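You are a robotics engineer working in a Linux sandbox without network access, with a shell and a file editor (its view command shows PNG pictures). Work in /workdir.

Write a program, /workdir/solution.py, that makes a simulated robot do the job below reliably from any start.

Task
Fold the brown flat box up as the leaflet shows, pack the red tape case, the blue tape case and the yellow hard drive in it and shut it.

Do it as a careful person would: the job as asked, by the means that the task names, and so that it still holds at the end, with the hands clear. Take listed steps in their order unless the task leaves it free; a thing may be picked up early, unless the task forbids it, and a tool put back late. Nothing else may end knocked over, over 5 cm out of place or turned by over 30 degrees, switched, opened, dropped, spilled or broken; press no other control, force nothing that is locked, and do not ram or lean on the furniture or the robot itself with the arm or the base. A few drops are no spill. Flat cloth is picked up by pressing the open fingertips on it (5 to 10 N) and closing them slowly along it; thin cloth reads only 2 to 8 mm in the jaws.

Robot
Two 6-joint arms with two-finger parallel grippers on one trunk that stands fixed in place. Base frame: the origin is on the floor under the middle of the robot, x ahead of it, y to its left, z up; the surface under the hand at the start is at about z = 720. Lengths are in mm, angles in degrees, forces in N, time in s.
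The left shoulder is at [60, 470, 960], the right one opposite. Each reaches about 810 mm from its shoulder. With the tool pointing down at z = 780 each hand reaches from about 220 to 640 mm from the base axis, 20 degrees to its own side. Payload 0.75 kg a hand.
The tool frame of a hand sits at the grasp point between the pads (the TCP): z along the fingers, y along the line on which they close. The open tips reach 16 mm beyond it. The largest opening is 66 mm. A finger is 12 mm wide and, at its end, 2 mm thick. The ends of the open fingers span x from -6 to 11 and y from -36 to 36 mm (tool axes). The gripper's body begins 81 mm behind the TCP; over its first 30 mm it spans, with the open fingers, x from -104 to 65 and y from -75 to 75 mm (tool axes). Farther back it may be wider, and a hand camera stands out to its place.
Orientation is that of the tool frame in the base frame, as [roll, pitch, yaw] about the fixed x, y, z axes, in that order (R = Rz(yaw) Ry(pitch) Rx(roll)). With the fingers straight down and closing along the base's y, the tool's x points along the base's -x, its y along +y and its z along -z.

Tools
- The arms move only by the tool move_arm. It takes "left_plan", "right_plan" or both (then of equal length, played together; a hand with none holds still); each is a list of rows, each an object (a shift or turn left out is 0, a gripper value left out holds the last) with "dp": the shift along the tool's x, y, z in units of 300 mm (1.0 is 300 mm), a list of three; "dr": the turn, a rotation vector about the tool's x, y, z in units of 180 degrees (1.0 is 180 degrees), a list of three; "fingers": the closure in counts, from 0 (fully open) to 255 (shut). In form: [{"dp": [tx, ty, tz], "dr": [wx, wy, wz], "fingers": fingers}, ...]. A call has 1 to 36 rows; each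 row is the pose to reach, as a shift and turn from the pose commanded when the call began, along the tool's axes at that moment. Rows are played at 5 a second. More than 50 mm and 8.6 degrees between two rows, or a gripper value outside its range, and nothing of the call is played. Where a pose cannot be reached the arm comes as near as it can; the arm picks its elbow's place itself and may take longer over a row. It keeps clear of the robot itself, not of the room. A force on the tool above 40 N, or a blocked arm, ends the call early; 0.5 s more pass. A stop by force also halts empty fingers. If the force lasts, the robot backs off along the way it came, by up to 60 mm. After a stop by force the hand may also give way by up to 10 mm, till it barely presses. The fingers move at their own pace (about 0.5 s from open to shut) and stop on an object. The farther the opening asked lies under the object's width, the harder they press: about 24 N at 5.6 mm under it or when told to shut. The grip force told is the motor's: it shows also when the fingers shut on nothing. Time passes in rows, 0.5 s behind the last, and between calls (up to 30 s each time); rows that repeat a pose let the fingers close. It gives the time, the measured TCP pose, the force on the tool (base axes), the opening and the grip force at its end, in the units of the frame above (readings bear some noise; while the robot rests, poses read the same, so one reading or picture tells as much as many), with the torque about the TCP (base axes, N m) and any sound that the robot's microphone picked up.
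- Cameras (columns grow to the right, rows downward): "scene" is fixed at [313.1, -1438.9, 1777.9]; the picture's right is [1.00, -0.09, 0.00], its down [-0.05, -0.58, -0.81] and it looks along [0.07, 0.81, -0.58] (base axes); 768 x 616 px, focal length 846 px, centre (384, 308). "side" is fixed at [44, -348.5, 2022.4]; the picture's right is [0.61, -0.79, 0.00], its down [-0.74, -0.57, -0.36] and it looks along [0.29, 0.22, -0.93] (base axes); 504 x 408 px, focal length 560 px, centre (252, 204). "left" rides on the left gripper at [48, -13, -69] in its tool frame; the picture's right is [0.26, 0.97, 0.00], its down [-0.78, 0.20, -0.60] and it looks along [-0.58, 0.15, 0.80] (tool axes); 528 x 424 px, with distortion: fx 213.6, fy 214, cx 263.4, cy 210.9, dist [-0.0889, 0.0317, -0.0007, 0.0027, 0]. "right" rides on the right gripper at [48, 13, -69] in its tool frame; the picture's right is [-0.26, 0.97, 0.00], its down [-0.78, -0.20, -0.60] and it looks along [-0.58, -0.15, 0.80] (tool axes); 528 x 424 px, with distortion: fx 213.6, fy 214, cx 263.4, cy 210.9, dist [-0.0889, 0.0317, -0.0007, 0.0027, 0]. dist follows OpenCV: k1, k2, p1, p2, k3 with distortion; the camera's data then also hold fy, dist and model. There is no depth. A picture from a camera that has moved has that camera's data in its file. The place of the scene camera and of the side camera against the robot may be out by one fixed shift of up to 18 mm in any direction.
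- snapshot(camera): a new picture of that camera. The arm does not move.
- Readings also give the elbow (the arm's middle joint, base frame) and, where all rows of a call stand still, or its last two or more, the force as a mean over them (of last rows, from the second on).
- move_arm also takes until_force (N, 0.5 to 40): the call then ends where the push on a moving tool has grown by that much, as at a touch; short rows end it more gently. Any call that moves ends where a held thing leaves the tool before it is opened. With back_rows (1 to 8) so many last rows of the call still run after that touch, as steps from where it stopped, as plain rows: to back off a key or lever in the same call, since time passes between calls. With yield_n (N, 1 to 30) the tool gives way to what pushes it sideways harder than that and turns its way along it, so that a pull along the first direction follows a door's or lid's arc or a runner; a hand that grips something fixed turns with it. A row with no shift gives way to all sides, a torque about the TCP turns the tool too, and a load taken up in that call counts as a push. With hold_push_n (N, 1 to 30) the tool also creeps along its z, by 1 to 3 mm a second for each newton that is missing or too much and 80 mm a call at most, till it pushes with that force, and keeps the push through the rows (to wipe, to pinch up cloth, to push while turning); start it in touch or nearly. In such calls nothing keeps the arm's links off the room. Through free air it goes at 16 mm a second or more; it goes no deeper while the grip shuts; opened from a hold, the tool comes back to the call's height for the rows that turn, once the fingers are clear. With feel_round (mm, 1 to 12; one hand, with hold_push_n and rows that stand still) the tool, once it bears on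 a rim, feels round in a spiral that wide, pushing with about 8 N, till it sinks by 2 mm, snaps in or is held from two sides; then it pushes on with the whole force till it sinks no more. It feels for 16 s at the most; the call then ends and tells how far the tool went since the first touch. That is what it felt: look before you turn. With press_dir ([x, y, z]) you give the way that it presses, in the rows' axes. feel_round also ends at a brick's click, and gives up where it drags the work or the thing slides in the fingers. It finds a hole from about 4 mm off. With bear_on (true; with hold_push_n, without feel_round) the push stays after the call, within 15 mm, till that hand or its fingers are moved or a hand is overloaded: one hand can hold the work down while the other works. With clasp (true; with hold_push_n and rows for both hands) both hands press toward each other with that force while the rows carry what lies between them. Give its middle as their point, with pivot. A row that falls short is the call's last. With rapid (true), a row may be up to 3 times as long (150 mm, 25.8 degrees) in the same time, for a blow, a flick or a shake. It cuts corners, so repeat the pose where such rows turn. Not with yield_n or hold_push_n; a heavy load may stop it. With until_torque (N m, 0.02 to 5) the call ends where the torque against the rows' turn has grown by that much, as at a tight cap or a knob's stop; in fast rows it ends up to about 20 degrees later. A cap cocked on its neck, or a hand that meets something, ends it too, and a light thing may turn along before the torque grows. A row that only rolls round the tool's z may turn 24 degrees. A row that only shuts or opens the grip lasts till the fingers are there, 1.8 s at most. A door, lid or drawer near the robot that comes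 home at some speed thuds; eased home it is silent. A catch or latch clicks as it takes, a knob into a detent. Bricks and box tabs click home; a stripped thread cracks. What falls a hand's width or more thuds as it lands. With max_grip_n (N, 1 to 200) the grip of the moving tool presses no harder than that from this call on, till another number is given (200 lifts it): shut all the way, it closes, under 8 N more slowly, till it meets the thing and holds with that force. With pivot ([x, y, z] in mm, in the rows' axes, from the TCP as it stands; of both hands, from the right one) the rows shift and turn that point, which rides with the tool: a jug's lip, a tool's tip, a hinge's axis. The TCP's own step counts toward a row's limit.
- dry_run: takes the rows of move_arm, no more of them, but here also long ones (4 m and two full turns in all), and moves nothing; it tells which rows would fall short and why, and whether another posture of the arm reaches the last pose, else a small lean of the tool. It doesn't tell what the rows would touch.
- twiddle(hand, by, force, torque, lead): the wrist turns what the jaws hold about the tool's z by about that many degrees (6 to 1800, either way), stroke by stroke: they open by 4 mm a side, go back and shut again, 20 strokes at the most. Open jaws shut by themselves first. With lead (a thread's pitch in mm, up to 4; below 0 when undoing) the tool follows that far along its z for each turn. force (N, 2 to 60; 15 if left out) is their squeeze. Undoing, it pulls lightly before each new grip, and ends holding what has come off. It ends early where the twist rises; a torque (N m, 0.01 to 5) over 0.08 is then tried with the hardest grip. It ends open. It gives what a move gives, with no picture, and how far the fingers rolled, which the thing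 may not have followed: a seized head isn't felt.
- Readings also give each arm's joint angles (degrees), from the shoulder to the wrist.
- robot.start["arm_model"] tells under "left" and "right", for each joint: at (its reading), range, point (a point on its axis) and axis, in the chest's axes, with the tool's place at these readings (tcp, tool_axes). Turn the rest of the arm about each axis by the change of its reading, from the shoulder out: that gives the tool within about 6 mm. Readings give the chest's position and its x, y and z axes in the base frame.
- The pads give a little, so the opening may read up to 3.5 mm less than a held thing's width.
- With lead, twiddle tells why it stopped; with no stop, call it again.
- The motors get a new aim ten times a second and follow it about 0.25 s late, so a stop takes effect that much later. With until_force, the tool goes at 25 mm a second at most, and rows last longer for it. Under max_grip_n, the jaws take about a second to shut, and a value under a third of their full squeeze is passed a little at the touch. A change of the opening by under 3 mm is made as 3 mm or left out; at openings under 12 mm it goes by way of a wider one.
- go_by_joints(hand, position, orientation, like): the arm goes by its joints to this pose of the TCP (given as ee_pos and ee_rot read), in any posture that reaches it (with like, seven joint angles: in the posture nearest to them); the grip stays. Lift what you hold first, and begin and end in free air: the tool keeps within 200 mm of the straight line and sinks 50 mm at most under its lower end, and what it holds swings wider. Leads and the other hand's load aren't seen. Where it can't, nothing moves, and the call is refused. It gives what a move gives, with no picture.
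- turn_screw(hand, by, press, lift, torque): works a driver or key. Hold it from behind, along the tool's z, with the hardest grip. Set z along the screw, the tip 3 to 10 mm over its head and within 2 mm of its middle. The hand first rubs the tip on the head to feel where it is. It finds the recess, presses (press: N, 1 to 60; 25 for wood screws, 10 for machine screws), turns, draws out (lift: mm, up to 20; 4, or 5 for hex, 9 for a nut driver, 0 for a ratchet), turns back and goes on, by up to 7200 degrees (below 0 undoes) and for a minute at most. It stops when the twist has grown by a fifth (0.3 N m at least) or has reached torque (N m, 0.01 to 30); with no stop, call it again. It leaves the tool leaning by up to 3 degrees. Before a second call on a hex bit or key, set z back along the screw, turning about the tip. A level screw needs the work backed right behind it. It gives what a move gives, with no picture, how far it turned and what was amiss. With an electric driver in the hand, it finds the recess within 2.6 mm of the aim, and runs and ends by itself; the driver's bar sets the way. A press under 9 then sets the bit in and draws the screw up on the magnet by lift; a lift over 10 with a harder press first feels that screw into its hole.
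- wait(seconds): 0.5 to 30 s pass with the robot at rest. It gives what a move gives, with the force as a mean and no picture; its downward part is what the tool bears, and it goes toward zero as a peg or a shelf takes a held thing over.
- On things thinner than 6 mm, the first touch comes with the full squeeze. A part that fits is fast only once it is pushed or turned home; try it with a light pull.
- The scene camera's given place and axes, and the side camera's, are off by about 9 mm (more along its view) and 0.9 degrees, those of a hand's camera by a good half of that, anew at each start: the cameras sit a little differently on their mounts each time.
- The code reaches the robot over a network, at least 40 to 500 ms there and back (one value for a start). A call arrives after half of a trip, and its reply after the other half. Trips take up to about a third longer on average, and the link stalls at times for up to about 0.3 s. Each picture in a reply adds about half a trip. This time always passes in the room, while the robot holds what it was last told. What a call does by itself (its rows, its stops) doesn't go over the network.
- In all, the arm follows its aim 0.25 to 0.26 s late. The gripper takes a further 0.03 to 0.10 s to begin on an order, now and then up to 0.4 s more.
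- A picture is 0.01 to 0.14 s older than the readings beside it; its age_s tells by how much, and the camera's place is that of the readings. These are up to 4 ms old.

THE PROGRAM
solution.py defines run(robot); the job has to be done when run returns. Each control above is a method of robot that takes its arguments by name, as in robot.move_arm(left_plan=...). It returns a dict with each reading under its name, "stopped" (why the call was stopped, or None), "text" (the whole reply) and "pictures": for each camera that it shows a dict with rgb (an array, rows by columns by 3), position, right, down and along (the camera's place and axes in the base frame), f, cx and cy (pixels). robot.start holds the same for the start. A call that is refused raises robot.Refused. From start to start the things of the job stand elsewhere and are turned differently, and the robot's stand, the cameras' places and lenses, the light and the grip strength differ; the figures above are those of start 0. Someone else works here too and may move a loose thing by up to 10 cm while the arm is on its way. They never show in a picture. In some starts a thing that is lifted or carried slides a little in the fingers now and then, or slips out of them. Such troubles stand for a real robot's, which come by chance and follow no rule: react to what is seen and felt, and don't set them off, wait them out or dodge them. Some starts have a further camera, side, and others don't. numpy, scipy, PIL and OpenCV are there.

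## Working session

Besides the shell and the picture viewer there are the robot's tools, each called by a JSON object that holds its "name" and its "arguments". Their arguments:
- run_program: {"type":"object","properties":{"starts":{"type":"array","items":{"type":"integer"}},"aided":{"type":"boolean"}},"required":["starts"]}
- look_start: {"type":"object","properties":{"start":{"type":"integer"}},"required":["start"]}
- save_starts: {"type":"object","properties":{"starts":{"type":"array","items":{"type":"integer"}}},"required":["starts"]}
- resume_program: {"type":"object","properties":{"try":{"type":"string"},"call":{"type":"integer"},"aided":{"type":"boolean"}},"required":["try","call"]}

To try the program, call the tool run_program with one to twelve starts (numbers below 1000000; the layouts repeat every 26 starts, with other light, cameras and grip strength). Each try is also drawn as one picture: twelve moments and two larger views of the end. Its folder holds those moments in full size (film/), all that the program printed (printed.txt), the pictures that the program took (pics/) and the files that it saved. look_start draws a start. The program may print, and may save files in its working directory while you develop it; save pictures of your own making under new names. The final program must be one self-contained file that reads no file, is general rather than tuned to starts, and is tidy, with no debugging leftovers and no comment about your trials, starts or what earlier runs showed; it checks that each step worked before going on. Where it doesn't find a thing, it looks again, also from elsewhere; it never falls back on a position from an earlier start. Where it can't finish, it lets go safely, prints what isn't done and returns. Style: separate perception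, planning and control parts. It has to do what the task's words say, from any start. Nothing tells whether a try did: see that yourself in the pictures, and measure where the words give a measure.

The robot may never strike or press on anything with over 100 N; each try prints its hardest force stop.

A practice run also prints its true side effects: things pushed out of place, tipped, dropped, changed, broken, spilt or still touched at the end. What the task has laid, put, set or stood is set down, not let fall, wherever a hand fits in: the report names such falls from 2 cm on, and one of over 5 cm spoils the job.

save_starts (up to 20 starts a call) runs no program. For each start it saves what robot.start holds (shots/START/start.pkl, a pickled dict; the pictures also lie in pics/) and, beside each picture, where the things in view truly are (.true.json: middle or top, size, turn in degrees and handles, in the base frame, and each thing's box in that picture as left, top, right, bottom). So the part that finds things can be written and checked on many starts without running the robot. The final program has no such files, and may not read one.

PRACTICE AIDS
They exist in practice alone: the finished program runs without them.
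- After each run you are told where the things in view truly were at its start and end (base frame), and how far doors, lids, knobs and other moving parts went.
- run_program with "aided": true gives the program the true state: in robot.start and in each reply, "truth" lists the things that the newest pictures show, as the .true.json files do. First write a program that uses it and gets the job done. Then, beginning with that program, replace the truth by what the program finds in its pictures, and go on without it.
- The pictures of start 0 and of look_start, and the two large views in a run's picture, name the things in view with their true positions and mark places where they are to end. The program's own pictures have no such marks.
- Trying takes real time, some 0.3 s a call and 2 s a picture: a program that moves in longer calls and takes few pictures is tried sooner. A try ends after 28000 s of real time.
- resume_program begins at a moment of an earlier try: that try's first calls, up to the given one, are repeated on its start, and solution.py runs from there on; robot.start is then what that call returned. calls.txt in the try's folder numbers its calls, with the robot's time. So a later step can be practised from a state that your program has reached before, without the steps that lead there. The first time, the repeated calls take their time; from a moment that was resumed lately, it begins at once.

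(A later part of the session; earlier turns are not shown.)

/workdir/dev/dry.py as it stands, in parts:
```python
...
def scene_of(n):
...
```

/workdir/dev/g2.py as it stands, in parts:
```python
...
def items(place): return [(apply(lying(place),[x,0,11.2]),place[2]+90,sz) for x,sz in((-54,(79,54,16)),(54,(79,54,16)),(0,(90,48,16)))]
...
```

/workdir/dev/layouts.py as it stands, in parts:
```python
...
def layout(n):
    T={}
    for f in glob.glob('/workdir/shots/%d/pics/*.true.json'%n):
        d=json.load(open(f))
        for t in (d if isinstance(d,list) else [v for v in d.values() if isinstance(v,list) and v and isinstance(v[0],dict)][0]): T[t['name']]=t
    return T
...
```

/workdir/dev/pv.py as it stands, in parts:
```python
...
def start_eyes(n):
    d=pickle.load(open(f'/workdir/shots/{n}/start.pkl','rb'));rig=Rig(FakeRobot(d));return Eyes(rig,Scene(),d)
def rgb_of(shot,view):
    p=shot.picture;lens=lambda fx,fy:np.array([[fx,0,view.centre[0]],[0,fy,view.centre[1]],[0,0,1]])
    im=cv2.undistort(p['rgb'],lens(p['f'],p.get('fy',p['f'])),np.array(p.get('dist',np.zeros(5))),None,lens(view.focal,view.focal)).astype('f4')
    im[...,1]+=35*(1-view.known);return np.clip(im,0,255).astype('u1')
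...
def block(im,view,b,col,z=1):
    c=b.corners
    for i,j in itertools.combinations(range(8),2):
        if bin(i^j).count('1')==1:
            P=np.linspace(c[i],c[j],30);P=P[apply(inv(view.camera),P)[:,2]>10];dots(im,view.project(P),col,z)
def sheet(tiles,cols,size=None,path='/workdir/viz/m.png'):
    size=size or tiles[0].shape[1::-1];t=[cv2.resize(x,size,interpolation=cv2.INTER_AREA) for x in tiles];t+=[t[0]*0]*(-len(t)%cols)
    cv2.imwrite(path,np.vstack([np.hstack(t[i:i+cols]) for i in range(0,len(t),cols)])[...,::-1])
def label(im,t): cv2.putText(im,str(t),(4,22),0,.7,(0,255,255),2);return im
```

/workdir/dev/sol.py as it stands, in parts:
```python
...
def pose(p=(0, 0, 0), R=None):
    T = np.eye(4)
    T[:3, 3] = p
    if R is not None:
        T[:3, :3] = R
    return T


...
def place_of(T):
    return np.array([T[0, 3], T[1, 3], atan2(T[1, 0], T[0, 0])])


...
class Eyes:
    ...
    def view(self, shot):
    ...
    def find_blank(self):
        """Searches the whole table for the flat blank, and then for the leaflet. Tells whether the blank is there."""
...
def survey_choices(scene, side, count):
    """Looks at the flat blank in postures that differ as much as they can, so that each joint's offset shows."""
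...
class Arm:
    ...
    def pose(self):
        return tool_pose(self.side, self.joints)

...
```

```bash
cd /workdir; cat src/45_eyes.py; cat dev/harness.py; cat dev/pv.py; cat dev/ed.py dev/last.sh
```

```text
# ======================================================================================================
# Perception: calibration, and keeping the scene up to date
# ======================================================================================================

def camera_pose(picture):
    u, _, vt = np.linalg.svd(np.array([picture["right"], picture["down"], picture["along"]], float).T)
    return pose(picture["position"], u @ vt)


class Calibration:
    """The joints' offsets and the cameras' mounts, fitted to pictures of the flat blank together with its place."""

    def __init__(self, start):
        self.mounts = {name: (inv(read_pose(start, name)) if name in SIDES else np.eye(4)) @ camera_pose(picture)
                       for name, picture in start["pictures"].items()}
        self.rows = {key: row for row, key in enumerate([*self.mounts, *(side + " joints" for side in SIDES)])}
        self.spread = np.array([np.repeat([3.5, 0.35] if name in SIDES else [12, 0.7], 3) for name in self.mounts] + [[1.5] * 6] * 2)
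        self.errors, self.sightings = np.zeros(self.spread.shape), []

    def offset(self, side):
        return self.errors[self.rows[side + " joints"]]

    def camera(self, name, joints):
        mount = self.mounts[name] @ shift_of(self.errors[self.rows[name]])
        return tool_pose(name, joints[name] + self.offset(name)) @ mount if name in SIDES else mount

    def add(self, name, joints, seen, information):
        """Takes in a camera's pose in the blank's frame, as fitted to one picture."""
        covariance = np.linalg.inv(information + 1e-6 * np.eye(6)) + np.diag(np.repeat([0.5, 0.1] if name in SIDES else [0.3, 0.02], 3) ** 2)
        self.sightings.append((name, joints, seen, np.linalg.cholesky(np.linalg.inv(covariance)).T))

    def solve(self, box):
        """Gives the pose of the blank, from a guess."""
        def misfits(x):
            self.errors = x[3:].reshape(-1, 6)
            return np.concatenate([(self.errors / self.spread).ravel()] + [
                weight @ numbers_of(inv(lying(x[:3]) @ seen) @ self.camera(name, joints)) for name, joints, seen, weight in self.sightings])

        x = least_squares(misfits, np.concatenate([place_of(box), self.errors.ravel()]), loss="soft_l1", f_scale=2.0).x
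        self.errors = x[3:].reshape(-1, 6)
        return lying(x[:3])


class Shot(NamedTuple):
    """A picture, with the read joint angles and openings of both arms."""
    name: str
    picture: dict
    joints: dict
    gaps: dict


class Eyes:
    """Takes pictures and writes what they show into the scene."""

    def __init__(self, rig, scene, start):
        self.rig, self.scene, self.calibration = rig, scene, Calibration(start)
        self.survey = [self.shot(name, picture) for name, picture in start["pictures"].items()]
        self.fixed = [name for name in start["pictures"] if name not in SIDES]
        self.greys = {name: [] for name in start["pictures"]}
        for shot in self.survey:
            self.learn_grey(shot)

    def shot(self, name, picture=None):
        picture, arms = picture or self.rig.picture(name), self.rig.arms
        return Shot(name, picture, {side: arms[side].q for side in SIDES}, {side: arms[side].gap for side in SIDES})

    def view(self, shot):
        grey = np.median(self.greys[shot.name] or [np.zeros(2)], 0)
        view = View(shot.name, shot.picture, self.calibration.camera(shot.name, shot.joints), grey)
        solids = [block.corners for block in (STAND, self.scene.bystanders.get("leaflet", STAND))]
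        for side in SIDES:
            solids += arm_solids(side, shot.joints[side] + self.calibration.offset(side), shot.gaps[side])[:2 if side == shot.name else None]
        view.hide(solids, 9 if shot.name in SIDES else 4)
        return view

    def views_of(self, point):
        """New views from the fixed cameras, and from the hands' cameras that face a point."""
        joints = {side: arm.q for side, arm in self.rig.arms.items()}
        def faces(side):
            local = apply(inv(self.calibration.camera(side, joints)), point)
            return np.linalg.norm(local) < min(1.9 * local[2], 480) and local[1] < 0.5 * local[2]
        return [self.view(self.shot(name)) for name in [*filter(faces, SIDES), *self.fixed]]

    # ---- the first look round

    def add_shots(self, names):
        self.survey += [self.shot(name) for name in names]
        return self.survey[-len(names):]

    def begin_survey(self):
        """Forgets the pictures so far, and starts again from new ones."""
        self.survey, self.calibration.sightings = [], []
        self.add_shots([*self.fixed, *SIDES])

    def learn_grey(self, shot):
        """Notes the tint that a camera gives the table, which is the least warm of the large things on it."""
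        view = self.view(shot)
        pixels = view.project(grid(range(230, 700, 10), range(-500, 350, 10), [TABLE]))
        pixels = pixels[view.sample(view.known * view.lit, pixels) > 0.95].astype(int)
        if len(pixels) > 200:
            tints = view.tint[pixels[:, 1], pixels[:, 0]] + np.median(self.greys[shot.name] or [np.zeros(2)], 0)
            self.greys[shot.name].append(np.median(tints[np.argsort(tints.sum(1))][len(tints) // 20:len(tints) * 2 // 5], 0))

    def find_blank(self):
        """Searches the whole table for the flat blank, and then for the leaflet. Tells whether the blank is there."""
        views, shape, x = [self.view(shot) for shot in self.survey], BoxShape(), BoxShape.numbers(Scene())
        x[:3] = 450, -100, 180
        x[:3], total = search(shape.probes(x, views, 16), x[:3], (220, 400, 180), (20, 20, 9))
        self.scene.box = lying(search(shape.probes(x, views, 10), x[:3], (20, 20, 9), (5, 5, 1.5))[0])
        self.find_leaflet()
        return total > 40

    def find_leaflet(self):
        self.scene.bystanders.pop("leaflet", None)
        if leaflet := find_leaflet([self.view(shot) for shot in self.survey], place_of(self.scene.box)):
            self.scene.bystanders["leaflet"] = leaflet

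    def sight_blank(self, shot):
        """The pose of a picture's camera in the blank's frame, and the fit that gave it."""
        view, shape = self.view(shot), BoxShape()
        x, _ = find_box(shape, [view], BoxShape.numbers(self.scene), (54, 54, 8))
        view.slack = np.repeat([30, 5] if shot.name in SIDES else [20, 1], 3)
        found = fit(shape, [view], x, np.full(len(x), 1e-3), (16, 10, 6, 3, 2))
        return inv(lying(x[:3])) @ found.cameras[0], found

    def calibrate(self, shot):
        """Improves the calibration by a picture of the flat blank. Tells whether the picture showed it."""
        seen, found = self.sight_blank(shot)
        if found.found < max(50, 0.55 * found.sought):
            return False
        self.calibration.add(shot.name, shot.joints, seen, found.information[-6:, -6:])
        self.scene.box = self.calibration.solve(self.scene.box)
        for side, arm in self.rig.arms.items():
            arm.offset = self.calibration.offset(side)
        self.learn_grey(shot)
        return True

    def calibrated(self):
        return all(sum(name == side for name, *_ in self.calibration.sightings) >= 4 for side in SIDES)

    def blank_stayed(self, before, after):
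        """Whether the blank lies in the same place in two sets of pictures from the fixed cameras."""
        for pair in zip(before, after):
            views, x = [self.view(shot) for shot in pair], BoxShape.numbers(self.scene)
            (first, score), (second, _) = (find_box(BoxShape(), [view], x, (110, 110, 24)) for view in views)
            if score > 15 and np.linalg.norm(first[:3] - second[:3]) > 7:
                return False
        return True

    def map_table(self):
        """Places the leaflet, the items and the other things from all the pictures of the look round."""
        self.find_leaflet()
        views = [self.view(shot) for shot in self.survey]
        self.scene.bystanders["clutter"] = find_clutter(views, self.scene.panel_blocks(PANELS))
        for name in ITEM_SIZES:
            self.place_item(name, views)

    # ---- the box

    def check_box(self, views):
        raise NotImplementedError

    def study_box(self, views, touched):
        raise NotImplementedError

    # ---- the items

    def place_item(self, name, views):
        """Finds an item near where it was, or else anywhere on the table. Tells whether the views show it."""
        scene, shape = self.scene, ItemShape(name, BoxShape.poses(BoxShape.numbers(self.scene)))
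        areas = [(place_of(scene.items[name])[:2], (40, 40))] if name in scene.items else []
        for middle, spans in areas + [((470, -40), (280, 500))]:
            place, _ = search(shape.probes(views, 7), [*middle, 0], (*spans, 75), (10, 10, 25))
            place, _ = search(shape.probes(views, 3), place, (12, 12, 20), (3, 3, 4))
            found = fit(shape, views, np.array([*place, TABLE + 7, 0, 0]), np.array([10, 10, 8, 8, 3, 3]), (9, 5, 3, 2))
            colour = max(view.sample(view.colours[shape.colour], view.project(apply(shape.poses(found.x)[0], shape.top))).mean() for view in views)
            if found.found > max(25, 0.55 * found.sought) and colour > 0.15:
                scene.items[name] = shape.poses(found.x)[0]
                within = (np.abs(apply(inv(scene.box), scene.items[name][:3, 3])[:2]) < [100, 75]).all()
                scene.packed[:] = [other for other in scene.packed if other != name] + [name] * bool(within)
                return True
        return False
"""dev harness: truth in place of perception, logging, save/load"""
import sys,pickle,traceback,time
import sol
from sol import *
np.set_printoptions(precision=1,suppress=True,linewidth=220)
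NAMES={'front wall':'front','wall top':'top','inner wall':'inner','back wall':'back','lid flap':'tuck','right lid wing':'right wing','left lid wing':'left wing',
 'sideR':'right side','sideL':'left side','fearR':'right front ear','fearL':'left front ear','bearR':'right back ear','bearL':'left back ear','wingR':'right wing','wingL':'left wing'}
def short(n): return ''.join(w[0] for w in n.split()) if ' ' in n else n[:2]
def things(truth):
    return {NAMES.get(n,n):t for t in truth or [] for n in [t['name'].replace('brown flat box ','').replace('brown flat ','')]}
def hinge_mid(n):
    p=PANELS[n];ax=np.abs(p.axis);on=p.outline[np.abs((p.outline-p.hinge)@ax[::-1])<1]@ax
    return np.r_[np.array(p.hinge)*ax[::-1]+ax*(on.max()+on.min())/2,1.5]
class DevRig(Rig):
    calls=0;verbose=True;t=0
    def __init__(s,robot):
        super().__init__(robot);s.known={};s.now={};s.shots=[];s.take(robot.start)
    def take(s,r):
        s.now=things(r.get('truth'));s.known.update(s.now)
    def call(s,name,**kw):
        s.calls+=1;r=super().call(name,**kw);s.last=r;s.take(r);s.t=r.get('t',getattr(s,'t',0))
        for l in r['text'].split('\n'):
            if l and not l.startswith(('t:','left_','right_','chest','left joints','right joints','taken','stops so far')): print('TEXT',s.calls,l[:200])
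        for side in SIDES:
          if side+'_plan' in kw and s.verbose and name=='move_arm' and apply(s.arms[side].pose,TIP)[2]<TABLE+s.verbose: s.report(side,len(kw[side+'_plan']))
        return r
    def log(s,side,r,tag=''):
        a=s.arms[side];c=joints_for(side,a.command,a.q);T=tool_pose(side,a.q)
        Jr=np.array([rotvec(tool_pose(side,a.q+d)[:3,:3]@T[:3,:3].T) for d in np.eye(6)*1e-3]).T*1e3
        tau=jacobian(side,a.q,np.zeros(3)).T@a.force*np.degrees(1e-3)+Jr.T@np.array(r[side+'_torque'])
        s.__dict__.setdefault('data',[]).append(dict(tag=tag,side=side,cmd=c,q=a.q.copy(),tau=tau,F=a.force.copy(),aim=a.aim.copy(),sense=a.sense.copy(),load=a.load.copy(),push=a.push.copy()))
    def true_angles(s): return {n:s.known[n]['now'] for n in CREASES if n in s.known}
    def true_box(s):
        b=s.known['box'];x=np.array([*b['centre'][:2],b['yaw']]);F=panel_poses({**dict.fromkeys(CREASES,0.),**s.true_angles()})
        ns=[n for n in CREASES if 'pivot' in s.now.get(n,{}) and 'wing' not in n and 'ear' not in n]
        if len(ns)>2 and 'box' in s.now:
            P=np.array([apply(F[n],hinge_mid(n)) for n in ns]+[[0,0,1.5]]);Q=np.array([s.now[n]['pivot'] for n in ns]+[b['centre']])
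            x=least_squares(lambda x:(apply(lying(x),P)-Q)[:,:2].ravel(),x).x
        return lying(x)
    def state(s):
        b=s.known.get('box',{});a=s.true_angles();last=getattr(s,'shown',{});ch={n:v for n,v in a.items() if abs(v-last.get(n,0))>=2.5};s.shown={**last,**ch}
        return 'box %s %s%s %s'%([int(v) for v in b.get('centre',[])[:2]],b.get('yaw'),' tilt%s'%b['tilt'] if b.get('tilt') else '',' '.join('%s=%.0f'%(short(n),v) for n,v in ch.items()))
    def report(s,side,n):
        if 'box' not in s.known: return
        a=s.arms[side];B=s.true_box();f=lambda v:'[%s]'%' '.join('%.0f'%x for x in v)
        print('%d %s%d tip %s miss %s F %s gap %.0f g%.0f | %s'%(s.calls,side[0],n,f(apply(inv(B)@a.pose,TIP)),f(a.miss@B[:3,:3]),f(a.force@B[:3,:3]),a.gap,s.last[side+'_grasp_force'],s.state()))
class TruthEyes(Eyes):
    """real survey; afterwards the truth drives and the pictures are recorded"""
    recording=None;live=False
    def shot(s,name,picture=None):
        shot=super().shot(name,picture)
        if s.recording is not None: s.recording.append(shot)
        return shot
    def views_of(s,point):
        s.recording=[];v=super().views_of(point);s.last,s.recording=s.recording,None;return v
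    def note(s,kind,arg):
        rig=s.rig;items={n:lying([*t['centre'][:2],t['yaw']],t['foot_top_z'][0]) for n,t in rig.known.items() if n in ITEM_SIZES}
        shots=[x._replace(picture={**x.picture,'rgb':cv2.imencode('.png',x.picture['rgb'])[1]}) for x in s.last]
        rig.shots.append(dict(call=rig.calls,kind=kind,arg=arg,shots=shots,scene=copy.deepcopy(replace(s.scene,bystanders={})),box=rig.true_box(),angles=rig.true_angles(),items=items,now=list(rig.now),hold=None))
        s.scene.box=rig.true_box();s.scene.angles.update(rig.true_angles());s.scene.items.update(items)
        S=s.scene;S.packed[:]=[n for n,T in S.items.items() if (np.abs((inv(S.box)@T)[:2,3])<[100,75]).all()]
        return True
    def check_box(s,views): return s.note('check',None)
    def study_box(s,views,touched):
        s.note('study',touched);print(s.rig.calls,'t%.0f'%s.rig.t,'look',*map(short,touched),s.rig.state());return True
    def place_item(s,name,views):
        if not s.live: return super().place_item(name,views)
        s.note('item',name);S=s.scene;T=inv(S.box)@S.items[name];print(s.rig.calls,'item',name[:3],np.r_[T[:3,3],wrap(place_of(T)[2],180)].round());return True
def setup(robot,eyes=TruthEyes):
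    rig=DevRig(robot);rig.verbose=0;scene=Scene();return Hands(rig,eyes(rig,scene,robot.start),scene)
def survey_report(hands):
    S,E,rig=hands.scene,hands.eyes,hands.rig;c=E.calibration
    print('survey',[sum(n==k for n,*_ in c.sightings) for k in c.mounts],'greys',{k[:2]:(np.median(v,0)*100).round() for k,v in E.greys.items() if v},'offsets',c.offset('left'),c.offset('right'))
    if 'box' in rig.known: print('box err',wrap(place_of(S.box)-place_of(rig.true_box())),'items',*[np.r_[T[:3,3]+[0,0,8]-rig.known[n]['centre'],wrap(place_of(T)[2]-rig.known[n]['yaw'],180)] for n,T in S.items.items() if n in rig.known])
def chain_of(hands,first=0,last=9):
    for i,(what,step) in list(enumerate(job(hands).items()))[first:last]:
        t=time.process_time()
        try: step()
        except (Stuck,Mishap) as e:
            print('STOPPED in',what,':',e);save(hands,'stop');hands.retire();return
        except Exception: save(hands,'stop');raise
        if i==0: survey_report(hands);hands.eyes.live=True
        print('== done',what,'cpu %.0f'%(time.process_time()-t),end=' ');save(hands,'s%d'%i)
    if last==9: hands.retire();print('FINISHED',hands.rig.state() if 'box' in hands.rig.known else '')
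def save(hands,name):
    rig=hands.rig;r,shots=rig.robot,rig.shots;rig.robot=None;rig.shots=[];pickle.dump(hands,open(name+'.pkl','wb'));rig.robot=r
    hands.eyes.survey=[]
    if shots: pickle.dump(shots,open(name+'_shots.pkl','wb'))
    print('saved',name,'at call',rig.calls,'t',rig.t)
def load(robot,path):
    hands=pickle.load(open('/workdir/runs/'+path+'.pkl','rb'));hands.rig.robot=robot;hands.eyes.live=True;hands.eyes.survey=[];return hands
def guard(main):
    def run(robot):
        try: main(robot)
        except Exception: traceback.print_exc(file=sys.stdout)
        print(' '*3000)
    return run
"""perception dev helpers"""
from harness import *
from layouts import layout
class FakeRobot:
    def __init__(s,start): s.start=start
def start_eyes(n):
    d=pickle.load(open(f'/workdir/shots/{n}/start.pkl','rb'));rig=Rig(FakeRobot(d));return Eyes(rig,Scene(),d)
def rgb_of(shot,view):
    p=shot.picture;lens=lambda fx,fy:np.array([[fx,0,view.centre[0]],[0,fy,view.centre[1]],[0,0,1]])
    im=cv2.undistort(p['rgb'],lens(p['f'],p.get('fy',p['f'])),np.array(p.get('dist',np.zeros(5))),None,lens(view.focal,view.focal)).astype('f4')
    im[...,1]+=35*(1-view.known);return np.clip(im,0,255).astype('u1')
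def dots(im,uv,col,z=1,r=1):
    for u in uv:
        if abs(u).max()<5000: cv2.circle(im,tuple(int(v) for v in ((u+.5)*z-.5)*16),r*16,col,-1,cv2.LINE_AA,4)
def block(im,view,b,col,z=1):
    c=b.corners
    for i,j in itertools.combinations(range(8),2):
        if bin(i^j).count('1')==1:
            P=np.linspace(c[i],c[j],30);P=P[apply(inv(view.camera),P)[:,2]>10];dots(im,view.project(P),col,z)
def sheet(tiles,cols,size=None,path='/workdir/viz/m.png'):
    size=size or tiles[0].shape[1::-1];t=[cv2.resize(x,size,interpolation=cv2.INTER_AREA) for x in tiles];t+=[t[0]*0]*(-len(t)%cols)
    cv2.imwrite(path,np.vstack([np.hstack(t[i:i+cols]) for i in range(0,len(t),cols)])[...,::-1])
def label(im,t): cv2.putText(im,str(t),(4,22),0,.7,(0,255,255),2);return im
def sub(path,a,b,n=1):
    path='/workdir/'+path;s=open(path).read();assert a in s,(path,a);open(path,'w').write(s.replace(a,b,n))
def between(path,a,b,new):
    path='/workdir/'+path;s=open(path).read();i=s.index(a);j=s.index(b,i) if b else len(s);open(path,'w').write(s[:i]+new+s[j:])
#!/bin/bash
d=$(ls -d /workdir/runs/* | tail -${1:-1} | head -1); echo $d; grep -v '^ *$' $d/printed.txt | cut -c1-${2:-260}
```

```bash
cd /workdir
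ls runs/050_start5/pics | grep png | tr '\n' ' ' | cut -c1-900; echo; cat runs/050_start5/pics/$(ls runs/050_start5/pics | grep json | sed -n 8p) | tr -d ' \n' | cut -c1-600; echo; cat dev/t1.py; cat src/55_choice.py
```

```text
000_left.png 000_right.png 000_scene.png 000_side.png 002_scene.png 003_side.png 005_left.png 007_left.png 011_right.png 014_right.png 016_right.png 019_right.png 021_right.png 024_right.png 026_right.png 029_scene.png 030_side.png 031_scene.png 032_side.png 033_left.png 034_right.png 035_scene.png 036_side.png 038_left.png 040_left.png 044_right.png 047_right.png 049_right.png 052_right.png 054_right.png 057_right.png 059_right.png 062_scene.png 063_side.png 064_scene.png 065_side.png 066_left.png 067_right.png 068_scene.png 069_side.png 071_left.png 073_left.png 078_right.png 080_right.png 083_right.png 085_right.png 088_right.png 090_right.png 093_right.png 095_scene.png 096_side.png 097_scene.png 098_side.png 099_left.png 100_right.png 102_right.png 103_scene.png 104_side.png 122_right.png 123_scene.png 124_side.png 126_right.png 127_scene.png 128_side.png 145_right.png 146_scene.png

{"position":[377.3,-92.1,928.3],"right":[-0.5185,0.6345,-0.5732],"down":[0.5584,0.759,0.335],"along":[0.6476,-0.1465,-0.7478],"f":213.6,"cx":263.4,"cy":210.9,"fy":214.0,"dist":[-0.0889,0.0317,-0.0007,0.0027,0],"model":"radial","age_s":0.014}

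from pv import *
H=pickle.load(open('/workdir/runs/048_start0/s0.pkl','rb'));E=H.eyes;S=H.scene;truth=dict(S.items);S.items.clear()
views=[E.view(s) for s in E.survey];print(len(views))
for name in ITEM_SIZES:
    shape=ItemShape(name,BoxShape.poses(BoxShape.numbers(S)))
    place,t=search(shape.probes(views,7),[470,-40,0],(280,500,75),(10,10,25));p2,t2=search(shape.probes(views,3),place,(12,12,20),(3,3,4))
    f=fit(shape,views,np.array([*p2,TABLE+7,0,0]),np.array([10,10,8,8,3,3]),(9,5,3,2));print(name,place,t,p2,f.x,f.found,f.sought,place_of(truth[name]))
tiles=[]
for s,v in zip(E.survey,views):
    im=rgb_of(s,v)
    for k,T in truth.items(): block(im,v,item_block(k,T),(0,255,255))
    tiles.append(label(im,s.name))
sheet(tiles,6,(300,240))
# ======================================================================================================
# Planning: choosing among motions, finding a place for the box, routes through the air
# ======================================================================================================

COMFORT = 15.0      # more room than this is no better
AMPLE = 12.0        # and for more than this the box is not moved any farther
PARK = {side: pose([300, -400 * MIRROR[side], 1000], DOWN) for side in SIDES}


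def joint_ways(side, poses):
    """The joint angles along each of some rows of tool poses. The wrist keeps its posture along a row."""
    ways = solve_joints(side, poses)
    ways = np.where(np.abs(ways[:, :1, 3:4]) > 100, flipped(ways), ways)
    return ways[:, :1] + np.cumsum(wrap(np.diff(ways, axis=1, prepend=ways[:, :1])), 1)


def joint_room(ways):
    """For each way, the margin to the joints' ends, to a stretched elbow and to a straight wrist."""
    ends = np.minimum(ways - JOINT_RANGE[:, 0], JOINT_RANGE[:, 1] - ways).min((1, 2))
    swing = np.abs(np.diff(ways[..., 3], axis=1)).max(1, initial=0)
    rooms = np.min([2 * (ends - 4.5), ways[..., 2].min(1) - 30, np.abs(ways[..., 4]).min(1) - 11, 95 - swing], 0)
    return np.nan_to_num(rooms, nan=-50.0)


def air_room(shape, scene, item=None):
    """The margin of an arm to the robot's stand and to the things beside the box, but for an item that it takes."""
    points, fingers = np.vstack(shape), len(shape.fingers)
    radii = LINK_RADIUS * (np.arange(len(points)) >= fingers + len(shape.palm))
    rooms = [(block.distance(points) - radii)[fingers if item and name == "clutter" else 0:].min() - 6
             for name, block in scene.obstacles().items() if name != item]
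    return min([(STAND.distance(points) - radii).min() - 15, *rooms])


class Choice(NamedTuple):
    """A plan with the box in a certain place."""
    plan: Plan
    room: float         # the least margin to any limit
    joints: np.ndarray
    shape: ArmShape

    @property
    def score(self):
        return min(self.room, COMFORT) - self.plan.cost


class Options:
    """Plans to choose from. What does not depend on the box's place is worked out once."""

    def __init__(self, plans, scene):
        self.plans, self.panels = list(plans), replace(scene, box=np.eye(4)).panel_blocks
        longest = max(len(plan.keys) for plan in self.plans)
        self.poses = np.array([[key.pose for key in (plan.keys + plan.keys[-1:] * longest)[:longest]] for plan in self.plans])
        self.sides, self.costs = (np.array(column) for column in zip(*((plan.side, plan.cost) for plan in self.plans)))
        self.skin = functools.cache(self.skin)

    def skin(self, index):
        """The fingers and the palm along a plan, in the box's frame, and their margin to the table and the panels."""
        plan = self.plans[index]
        fingers, palm = hand_skin(plan.side, self.poses[index, :len(plan.keys)], [key.gap for key in plan.keys])
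        gaps = [block.distance(np.vstack([fingers, palm])).min() for block in self.panels(plan.avoid)]
        return fingers, palm, min(4 * (palm[:, 2].min() - 3.5), 3 * (min(gaps, default=99) - 6))

    def ranked(self, scene, needed=0.0, item=None):
        """The choices that leave at least the needed room, the best first."""
        ways = np.zeros((*self.poses.shape[:2], 6))
        for side in set(self.sides):
            ways[self.sides == side] = joint_ways(side, scene.box @ self.poses[self.sides == side])
        rooms = joint_room(ways)
        queue = sorted((self.costs[index] - min(rooms[index], COMFORT), index, None) for index in np.flatnonzero(rooms >= needed))
        while queue:
            _, index, choice = heapq.heappop(queue)
            if choice:
                yield choice
            elif self.skin(index)[2] >= needed:
                (fingers, palm, room), plan = self.skin(index), self.plans[index]
                way = ways[index, :len(plan.keys)]
                shape = ArmShape(apply(scene.box, fingers), apply(scene.box, palm), link_points(plan.side, way))
                choice = Choice(plan, min(room, rooms[index], air_room(shape, scene, item)), way, shape)
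                if choice.room >= needed:
                    heapq.heappush(queue, (-choice.score, index, choice))


class Step(NamedTuple):
    """The plans for the working hand and, if one is needed, for the hand that holds the box meanwhile.

    For taking an item, 'work' is a function that makes the plans from the scene.
    """
    work: object
    hold: list = ()
    item: str = None

    def plans(self, scene):
        return self.work(scene) if callable(self.work) else self.work


class Pick(NamedTuple):
    work: Choice
    hold: Choice        # None in a step for one hand
    room: float


class Chooser:
    """Picks the plans for a step, wherever the box may be put."""

    def __init__(self, step, scene):
        self.step, self.works, self.hand_gaps = step, Options(step.plans(scene), scene), {}
        self.holds = {side: Options(plans, scene) for side in SIDES if (plans := [plan for plan in step.hold if plan.side == side])}

    def pick(self, scene, needed=0.0):
        """The best work and hold that leave at least the needed room; None if there are none."""
        works = Options(self.step.plans(scene), scene) if callable(self.step.work) else self.works
        holds, best, best_score = {side: options.ranked(scene, needed) for side, options in self.holds.items()}, None, -np.inf
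        for work in itertools.islice(works.ranked(scene, needed, self.step.item), 10):
            other = OTHER[work.plan.side]
            if not holds:
                return Pick(work, None, work.room)
            if work.score <= best_score:
                break
            holds[other], these = itertools.tee(holds.get(other, ()))
            for hold in these:
                if hold.score - work.plan.cost <= best_score:
                    break
                cost, room = work.plan.cost + hold.plan.cost, min(work.room, hold.room, COMFORT, self.hand_gap(work, hold) - 22)
                if room >= max(needed, best_score + cost):
                    room = min(room, work.shape.links_distance(hold.shape) - 18)
                if room >= needed and room - cost > best_score:
                    best, best_score = Pick(work, hold, room), room - cost
        return best

    def hand_gap(self, work, hold):
        pair = id(work.plan), id(hold.plan)
        if pair not in self.hand_gaps:
            self.hand_gaps[pair] = least_distance(work.shape.hand, hold.shape.hand)
        return self.hand_gaps[pair]


def box_room(scene, places):
    """The margins of the box, were it at these places, to the table's edge and to the things round it."""
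    poses = panel_poses(scene.angles)
    rim = np.vstack([apply(poses[name], np.column_stack([points, np.zeros(len(points))]))
                     for name, panel in PANELS.items()
                     for points in [np.linspace(panel.outline, np.roll(panel.outline, -1, 0), 5)[1:].reshape(-1, 2)]])
    points = np.array([apply(lying(place), np.vstack([[0, 200, 0], rim])) for place in places])
    supported = np.minimum(points[:, 0, 0] - TABLE_EDGE, places[:, 0] - TABLE_EDGE - 85)
    return np.min([supported] + [block.distance(points).min(1) for block in (STAND, *scene.obstacles().values())], 0)


def ways_for_box(scene, turning):
    """The ways along which the box can be slid, each a list of places, with its cost; the cheapest comes first."""
    here, pitch = place_of(scene.box), np.array([15.0, 15.0, 8.0])
    cells = grid(range(-16, 15), range(-12, 24), range(-9, 10) if turning else [0])
    places = here + cells * pitch
    wanted = (places[:, 0] < 530) & (places[:, 0] > 270) & (np.abs(wrap(places[:, 2] - 180)) < 48)
    room = box_room(scene, np.vstack([here, places[wanted]]))
    free = set(map(tuple, cells[wanted][room[1:] > min(room[0] - 2, 11)]))
    steps = [(step, np.linalg.norm(step * pitch * [1, 1, 2]) / 30) for step in grid(*[(-1, 0, 1)] * 3)]
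    queue = [(0.0, [(0.0, 0.0, 0.0)])]
    free.discard(queue[0][1][0])
    while queue:
        cost, way = heapq.heappop(queue)
        if cost:
            yield [here + np.multiply(cell, pitch) for cell in way[1:]], cost
        for step, length in steps:
            if (cell := tuple(way[-1] + step)) in free:
                free.remove(cell)
                heapq.heappush(queue, (cost + length, way + [cell]))


def route(side, start, goal, gap, scene, other, item=None):
    """Joint angles to pass on the way from start to goal, keeping clear of all things; the last is the goal."""
    panels = scene.panel_blocks(PANELS)

    def room_at(way):
        shape = ArmShape.at(side, way, gap)
        return min(air_room(shape, scene, item), shape.distance_to_arm(other) - 15, shape.hand[:, 2].min() - TABLE - 12,
                   min(block.distance(shape.hand).min() for block in panels) - 8)

    def room_along(way):
        legs = [np.linspace(a, b, int(np.abs((b - a) / [3, 3, 3, 8, 8, 12]).max()) + 3)[1:-1]
                for a, b in zip([start] + way, way)]
        return room_at([*np.vstack(legs), *way[:-1]])

    def lifted(q, height):
        over = joints_for(side, raised(tool_pose(side, q), height), q)
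        return q - [0, height / 8, 0, 0, 0, 0] if over is None or joint_room(over[None, None]) < -5 else over

    ways = [[goal]]
    for height in (60, 140):
        ways += [[lifted(start, height), goal], [lifted(goal, height), goal],
                 [lifted(start, height), lifted(goal, height), goal]]
    ways.append([lifted(start, 100), joints_for(side, PARK[side]), lifted(goal, 100), goal])
    enough, rated = min(room_at([start, goal]), 10.0) - 3, []
    for way in ways:
        rated.append((room_along(way), way))
        if rated[-1][0] >= enough:
            return way
    room, way = max(rated, key=lambda pair: pair[0])
    if room < min(enough, -5):
        raise Mishap(f"no free way for the {side} hand")
    return way


def better_place(scene, steps, handles, turning):
    """The way to a place with more room for these steps, and the choice of a hand that can slide the box there."""
    choosers, held = [Chooser(step, scene) for step in steps], [choice.plan for choice in Options(handles, scene).ranked(scene)]

    def room_at(place, needed):
        there, least = replace(scene, box=lying(place)), AMPLE
        for chooser in choosers:
            if not (pick := chooser.pick(there, needed)):
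                return None
            least = min(least, pick.room)
        return least

    def handle_for(way):
        moves = [inv(scene.box) @ lying(place) for place in way[::-3][::-1]]
        def carried(plan):
            keys = plan.keys + [plan.keys[-1].moved(move) for move in moves] + [plan.keys[0].moved(moves[-1])]
            return plan._replace(keys=keys, avoid=())
        return next(Options(map(carried, held[:40]), scene).ranked(scene), None)

    here = room_at(place_of(scene.box), 0.0)
    best, (best_score, farthest) = None, (-np.inf, np.inf) if here is None else (here + 2, 4.0)
    for way, cost in ways_for_box(scene, turning) if held else ():
        if AMPLE - cost <= best_score or cost > farthest:
            break
        room = room_at(way[-1], max(best_score + cost, 0.5))
        if room is not None and (handle := handle_for(way)):
            best, best_score, farthest = (way, handle), room - cost, min(farthest, cost + 2.5)
    return best


def middle_of(scene, names):
    """The middle of some panels, in the box's frame."""
    return apply(inv(scene.box), np.mean([block.pose[:3, 3] for block in scene.panel_blocks(names or ["floor"])], 0))


def view_plans(scene, target, creases, shunned):
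    """Looks at a point of the box. The cheap ones show how some creases are bent, and keep away from some points."""
    poses = panel_poses(scene.angles)
    for plan in look_plans(target):
        sight, cost = np.linspace(plan.style, target, 12)[:-2], plan.cost
        for name in creases:
            across = np.cross(plan.style - target, poses[name][:3, :3] @ [*PANELS[name].axis, 0])
            cost += 5 * max(0.9 - abs(unit(across) @ poses[name][:3, 2]), 0) / len(creases)
        if len(shunned):
            cost += max(60 - cdist(sight, apply(inv(scene.box), shunned)).min(), 0) / 5
        yield plan._replace(cost=cost)


def survey_choices(scene, side, count):
    """Looks at the flat blank in postures that differ as much as they can, so that each joint's offset shows."""
    plans = [plan for y in (-30, 90) for plan in look_plans([0, y, 0], (280, 220)) if plan.side == side]
    choices = [choice for choice in Options(plans, scene).ranked(scene, 18) if abs(choice.joints[0, 3]) < 85]
    postures = np.array([choice.joints[0] * [2, 2, 2, 1.5, 1.5, 1] for choice in choices]).reshape(-1, 6)
    taken = [0][:len(choices)]
    while len(taken) < min(count, len(choices)):
        taken.append(cdist(postures, postures[taken]).min(1).argmax())
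    return sorted((choices[index] for index in taken), key=lambda choice: choice.joints[0, 5])
```

```bash
cd /workdir/dev; export OMP_NUM_THREADS=1 OPENBLAS_NUM_THREADS=1; cat layouts.py; cat dry.py | head -70; cat > t3.py <<'E'
from pv import *
for n in range(26):
    S=layout(n)
    if isinstance(S,tuple): S=S[0]
    print(n,place_of(S.box).round(),[len(survey_choices(S,s,70)) for s in SIDES],[place_of(T)[:2].round() for T in S.items.values()])
E
python3 t3.py
```

```text
import json,glob,numpy as np
def layout(n):
    T={}
    for f in glob.glob('/workdir/shots/%d/pics/*.true.json'%n):
        d=json.load(open(f))
        for t in (d if isinstance(d,list) else [v for v in d.values() if isinstance(v,list) and v and isinstance(v[0],dict)][0]): T[t['name']]=t
    return T
if __name__=='__main__':
    from box import *
    for n in range(26):
        T=layout(n);b=T['brown flat box'];B=box_pose(*b['centre'][:2],b['yaw']);w=T.get('small work board') or T['blue tape case']
        W=box_pose(*w['centre'][:2],w['yaw']);C=apply(inv(B)@W,[[sx*70,sy*130,0] for sx in (1,-1) for sy in (1,-1)])
        d=lambda k,p:np.linalg.norm((np.array(p)[:2]-SHOULDER[k][:2]))
        it=[T[k]['centre'] for k in ('red tape case','blue tape case','yellow hard drive') if k in T]
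        print(n,'box',b['centre'][:2],(b['yaw']%360)-180,'board',w['centre'][:2],w['yaw'],'nearest y %.0f'%C[:,1].max(),'| L,R floor %.0f %.0f front %.0f %.0f'%(d('left',b['centre']),d('right',b['centre']),d('left',apply(B,[0,-120,0])),d('right',apply(B,[0,-120,0]))),'items L',[int(d('left',p)) for p in it],'R',[int(d('right',p)) for p in it])
"""kinematic dry run of the whole job on the 26 layouts"""
from pv import *
import os,multiprocessing as mp,io,contextlib
def scene_of(n):
    f='/workdir/shots/%d/scene.pkl'%n
    if not os.path.exists(f):
        E=start_eyes(n);E.find_blank();T=layout(n);b=T['brown flat box'];B=lying([*b['centre'][:2],b['yaw']])
        for s in E.survey: E.calibrate(s)
        D=B@inv(E.scene.box);cam=E.calibration.camera;E.calibration.camera=lambda k,q:D@cam(k,q);E.scene.box=B
        E.survey=[s for s in E.survey if s.name!='left'];E.map_table();S=E.scene
        C=S.bystanders['clutter'];w=T.get('small work board') or T['blue tape case'];W=Block(lying([*w['centre'][:2],w['yaw']],726),np.array([71,131,6.]))
        ij=np.indices(C.room.shape).transpose(1,2,0)*C.PITCH+C.corner;P=np.dstack([ij,np.full(C.room.shape,726)])
        taken=(W.distance(P)<0)|((C.room==0)&(apply(inv(B),P)[...,1]>250)&(P[...,0]>330))
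        S.bystanders['clutter']=Clutter(C.corner,cv2.distanceTransform(1-taken.astype('u1'),cv2.DIST_L2,5)*C.PITCH)
        for k in ITEM_SIZES:
            if k in T: S.items[k]=lying([*T[k]['centre'][:2],T[k]['yaw']],732)
        pickle.dump(S,open(f,'wb'))
    return pickle.load(open(f,'rb'))
class Ideal:
    class Refused(Exception): pass
    def __init__(s,n):
        s.q={k:joints_for(k,PARK[k]) for k in SIDES};s.cmd={k:PARK[k] for k in SIDES};s.gap={k:66. for k in SIDES};s.t=0;s.start=s.reply();s.thing=lambda:0
    def reply(s):
        r={'stopped':None,'text':'','t':s.t}
        for k in SIDES:
            q=s.q[k]+droop(k,s.q[k])[0];T=tool_pose(k,q);r.update({k+'_ee_pos':T[:3,3],k+'_ee_rot':Rotation.from_matrix(T[:3,:3]).as_euler('xyz',degrees=True),k+'_joint angles':np.insert(q,2,0),k+'_contact_force':[0,0,0],k+'_finger_gap':s.gap[k]})
        return r
    def move_arm(s,left_plan=None,right_plan=None,**kw):
        for k,rows in (('left',left_plan),('right',right_plan)):
            T0=s.cmd[k]
            for r in rows or ():
                s.cmd[k]=T0@pose(np.array(r['dp'])*300,from_rotvec(np.array(r['dr'])*180));q=joints_for(k,s.cmd[k],s.q[k])
                if q is None or (q<JOINT_RANGE[:,0]-1).any() or (q>JOINT_RANGE[:,1]+1.5).any(): print('  command out of range',k,q)
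                else: s.q[k]=q
                s.gap[k]=66*(1-r['fingers']/255)
                if s.gap[k]<1:
                    f=sys._getframe()
                    while f:
                        if f.f_code.co_name=='lift_flat_flap': s.gap[k]=f.f_locals['length']+12
                        if f.f_code.co_name=='bring' and 'arm' in f.f_locals: s.gap[k]=f.f_locals['width']
                        f=f.f_back
        s.t+=.2*len(left_plan or right_plan)+.8;return s.reply()
    def go_by_joints(s,hand,position,orientation,like):
        s.q[hand]=np.delete(like,2);s.cmd[hand]=tool_pose(hand,s.q[hand]);s.t+=2.5;return s.reply()
    def wait(s,seconds): s.t+=seconds;return s.reply()
class Blind:
    def __init__(s,scene): s.scene=scene
    def views_of(s,p): return []
    def check_box(s,v): return True
    def study_box(s,v,touched):
        A=s.scene.angles
        for n in touched:
            if A[n]>80 and n.endswith(('side','wing')): A[n]=94
            if n=='top' and 55<A[n]<80: A[n]=70
            if n=='back' and 25<A[n]<60: A[n]=28
        return True
    def place_item(s,name,v):
        S=s.scene;p=apply(inv(S.box),S.items[name][:3,3])
        if (np.abs(p[:2])<[100,75]).all():
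            if name not in S.packed: S.packed.append(name)
            elif 'tape' in name: S.items[name]=S.box@lying([60*np.sign(p[0]),3,90],3)
        return True
class Told(Hands):
    def slide_box(s,side,key,way,press):
        print('  slide',side[0],(place_of(s.scene.box)%[1e9,1e9,360]-[0,1e9*(place_of(s.scene.box)[1]<0),0]).round(),'by',wrap(way[-1]-place_of(s.scene.box),1e4).round(),end='');super().slide_box(side,key,way,press)
def dry(n,first=1,last=9,S=None,verbose=False):
    out=io.StringIO();t=time.time()
    with contextlib.redirect_stdout(sys.stdout if verbose else out):
        S=S or scene_of(n);R=Ideal(n);hands=Told(Rig(R),Blind(S),S);ok=True
        for what,step in list(job(hands).items())[first:last]:Traceback (most recent call last):
  File "/workdir/dev/t3.py", line 5, in <module>
    print(n,place_of(S.box).round(),[len(survey_choices(S,s,70)) for s in SIDES],[place_of(T)[:2].round() for T in S.items.values()])
                     ^^^^^
AttributeError: 'dict' object has no attribute 'box'
```

```bash
cd /workdir/dev; export OMP_NUM_THREADS=1 OPENBLAS_NUM_THREADS=1; cat > t3.py <<'E'
from dry import *
for n in range(26):
    S=scene_of(n)
    print(n,(place_of(S.box)%[1e9,1e9,360]-[0,1e9*(S.box[1,3]<0),0]).round(),[len(survey_choices(S,s,70)) for s in SIDES],*[place_of(T)[:2].round() for T in S.items.values()],'leaf',S.bystanders['leaflet'].pose[:2,3].round())
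E
python3 t3.py; tail -n +71 dry.py
```

```text
0 [ 446. -185.  179.] [10, 70] [435. 192.] [406. 112.] [465. 272.] leaf [ 722. -111.]
1 [421. -96. 174.] [30, 70] [398. 281.] [434. 204.] [363. 358.] leaf [698. -66.]
2 [ 514. -208.  188.] [4, 70] [552. 232.] [498. 166.] [443. 101.] leaf [800. -29.]
3 [396. -86. 165.] [34, 70] [419. 315.] [498. 284.] [576. 252.] leaf [699. -96.]
4 [ 410. -228.  158.] [2, 26] [285. 173.] [301.  90.] [316.   6.] leaf [ 355. -201.]
5 [ 481. -235.  154.] [2, 70] [405. 170.] [373. 248.] [437.  91.] leaf [ 806. -183.]
6 [ 449. -180.  171.] [3, 70] [450. 107.] [384. 161.] [318. 214.] leaf [746. -64.]
7 [438. -79. 185.] [42, 70] [446. 200.] [364. 223.] [282. 246.] leaf [698.  40.]
8 [ 451. -119.  182.] [19, 70] [480. 190.] [402. 225.] [325. 260.] leaf [758. -62.]
9 [410. -17. 189.] [66, 70] [356. 306.] [409. 373.] [304. 240.] leaf [702.  -4.]
10 [ 404. -102.  166.] [26, 70] [444. 204.] [366. 239.] [289. 274.] leaf [671. -78.]
11 [ 420. -126.  155.] [18, 70] [278. 187.] [358. 161.] [439. 135.] leaf [ 715. -100.]
12 [ 440. -154.  176.] [13, 70] [271.  82.] [315. 155.] [359. 228.] leaf [722. -94.]
13 [ 444. -167.  188.] [16, 70] [473. 172.] [557. 186.] [640. 201.] leaf [ 711. -192.]
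14 [ 405. -250.  150.] [4, 70] [459.  49.] [384.  89.] [309. 128.] leaf [ 686. -248.]
15 [ 462. -174.  189.] [10, 70] [411.  65.] [418. 149.] [424. 234.] leaf [513. -44.]
16 [397. -71. 173.] [40, 70] [464. 240.] [542. 273.] [386. 207.] leaf [ 712. -117.]
            print('\n '+what.split()[-1],end=':')
            try: step()
            except (Stuck,Mishap) as e: print('STOP',e);ok=False;pickle.dump(S,open('/tmp/stop%d.pkl'%n,'wb'));break
            except Exception: traceback.print_exc(file=sys.stdout);ok=False;break
    lines=[l for l in out.getvalue().split('\n') if l.strip() and not l.endswith(':') and not l.startswith(('short','turn'))]
    return '%2d %s sim %.0f cpu %.0f'%(n,'ok' if ok else 'FAIL',R.t,time.time()-t)+'|'.join(dict.fromkeys(lines))[:900]
if __name__=='__main__':
    for o in mp.Pool(2).imap(dry,[int(a) for a in sys.argv[1:]] or range(26)): print(o,flush=True)Traceback (most recent call last):
  File "/workdir/dev/t3.py", line 4, in <module>
    print(n,(place_of(S.box)%[1e9,1e9,360]-[0,1e9*(S.box[1,3]<0),0]).round(),[len(survey_choices(S,s,70)) for s in SIDES],*[place_of(T)[:2].round() for T in S.items.values()],'leaf',S.bystanders['leaflet'].pose[:2,3].round())
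                                                                                                                                                                                      ~~~~~~~~~~~~^^^^^^^^^^^
KeyError: 'leaflet'
```

```bash
cd /workdir/dev; export OMP_NUM_THREADS=1 OPENBLAS_NUM_THREADS=1; ls /workdir/shots | tr '\n' ' '; cat > t4.py <<'E'
from pv import *
import multiprocessing as mp
def one(n):
    E=start_eyes(n);ok=E.find_blank();S=E.scene
    views=[E.view(s) for s in E.survey];tiles=[]
    L=S.bystanders.get('leaflet')
    for s,v in zip(E.survey,views):
        if s.name=='scene':
            im=rgb_of(s,v)
            if L: block(im,v,L,(0,255,255))
            tiles.append(label(im[60:420,250:700].copy(),n))
    return tiles[0],(n,ok,L and (inv(S.box)@L.pose)[:2,3].round(),len(views))
r=mp.Pool(2).map(one,range(26));print(*[x[1] for x in r]);sheet([x[0] for x in r],7,(250,200))
E
python3 t4.py
```

```text
0 1 10 11 12 13 14 15 16 17 18 19 2 20 21 22 23 24 25 3 4 5 6 7 8 9 (0, np.True_, array([-274.,  -55.]), 4) (1, np.True_, array([-268.,  -48.]), 4) (2, np.True_, array([-308., -140.]), 4) (3, np.True_, array([-304.,  -92.]), 4) (4, np.False_, array([220., 358.]), 4) (5, np.True_, array([-282., -190.]), 4) (6, np.True_, array([-274., -157.]), 4) (7, np.True_, array([-263., -108.]), 4) (8, np.False_, array([-319.,  -42.]), 4) (9, np.True_, array([-279.,   26.]), 4) (10, np.True_, array([-260.,  -89.]), 4) (11, np.True_, array([-255., -123.]), 4) (12, np.True_, array([-270.,  -85.]), 4) (13, np.True_, array([-255.,   62.]), 4) (14, np.True_, array([-317., -122.]), 4) (15, np.False_, array([  30., -120.]), 4) (16, np.True_, array([-322.,    9.]), 4) (17, np.False_, array([412., 188.]), 4) (18, np.True_, array([-244., -263.]), 4) (19, np.True_, array([-339.,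  -13.]), 4) (20, np.True_, array([-263.,  -29.]), 4) (21, np.True_, array([-325.,  -71.]), 4) (22, np.True_, array([-265.,   17.]), 4) (23, np.True_, array([-241., -180.]), 4) (24, np.True_, array([-267., -124.]), 4) (25, np.True_, array([-277.,  -88.]), 4)
```

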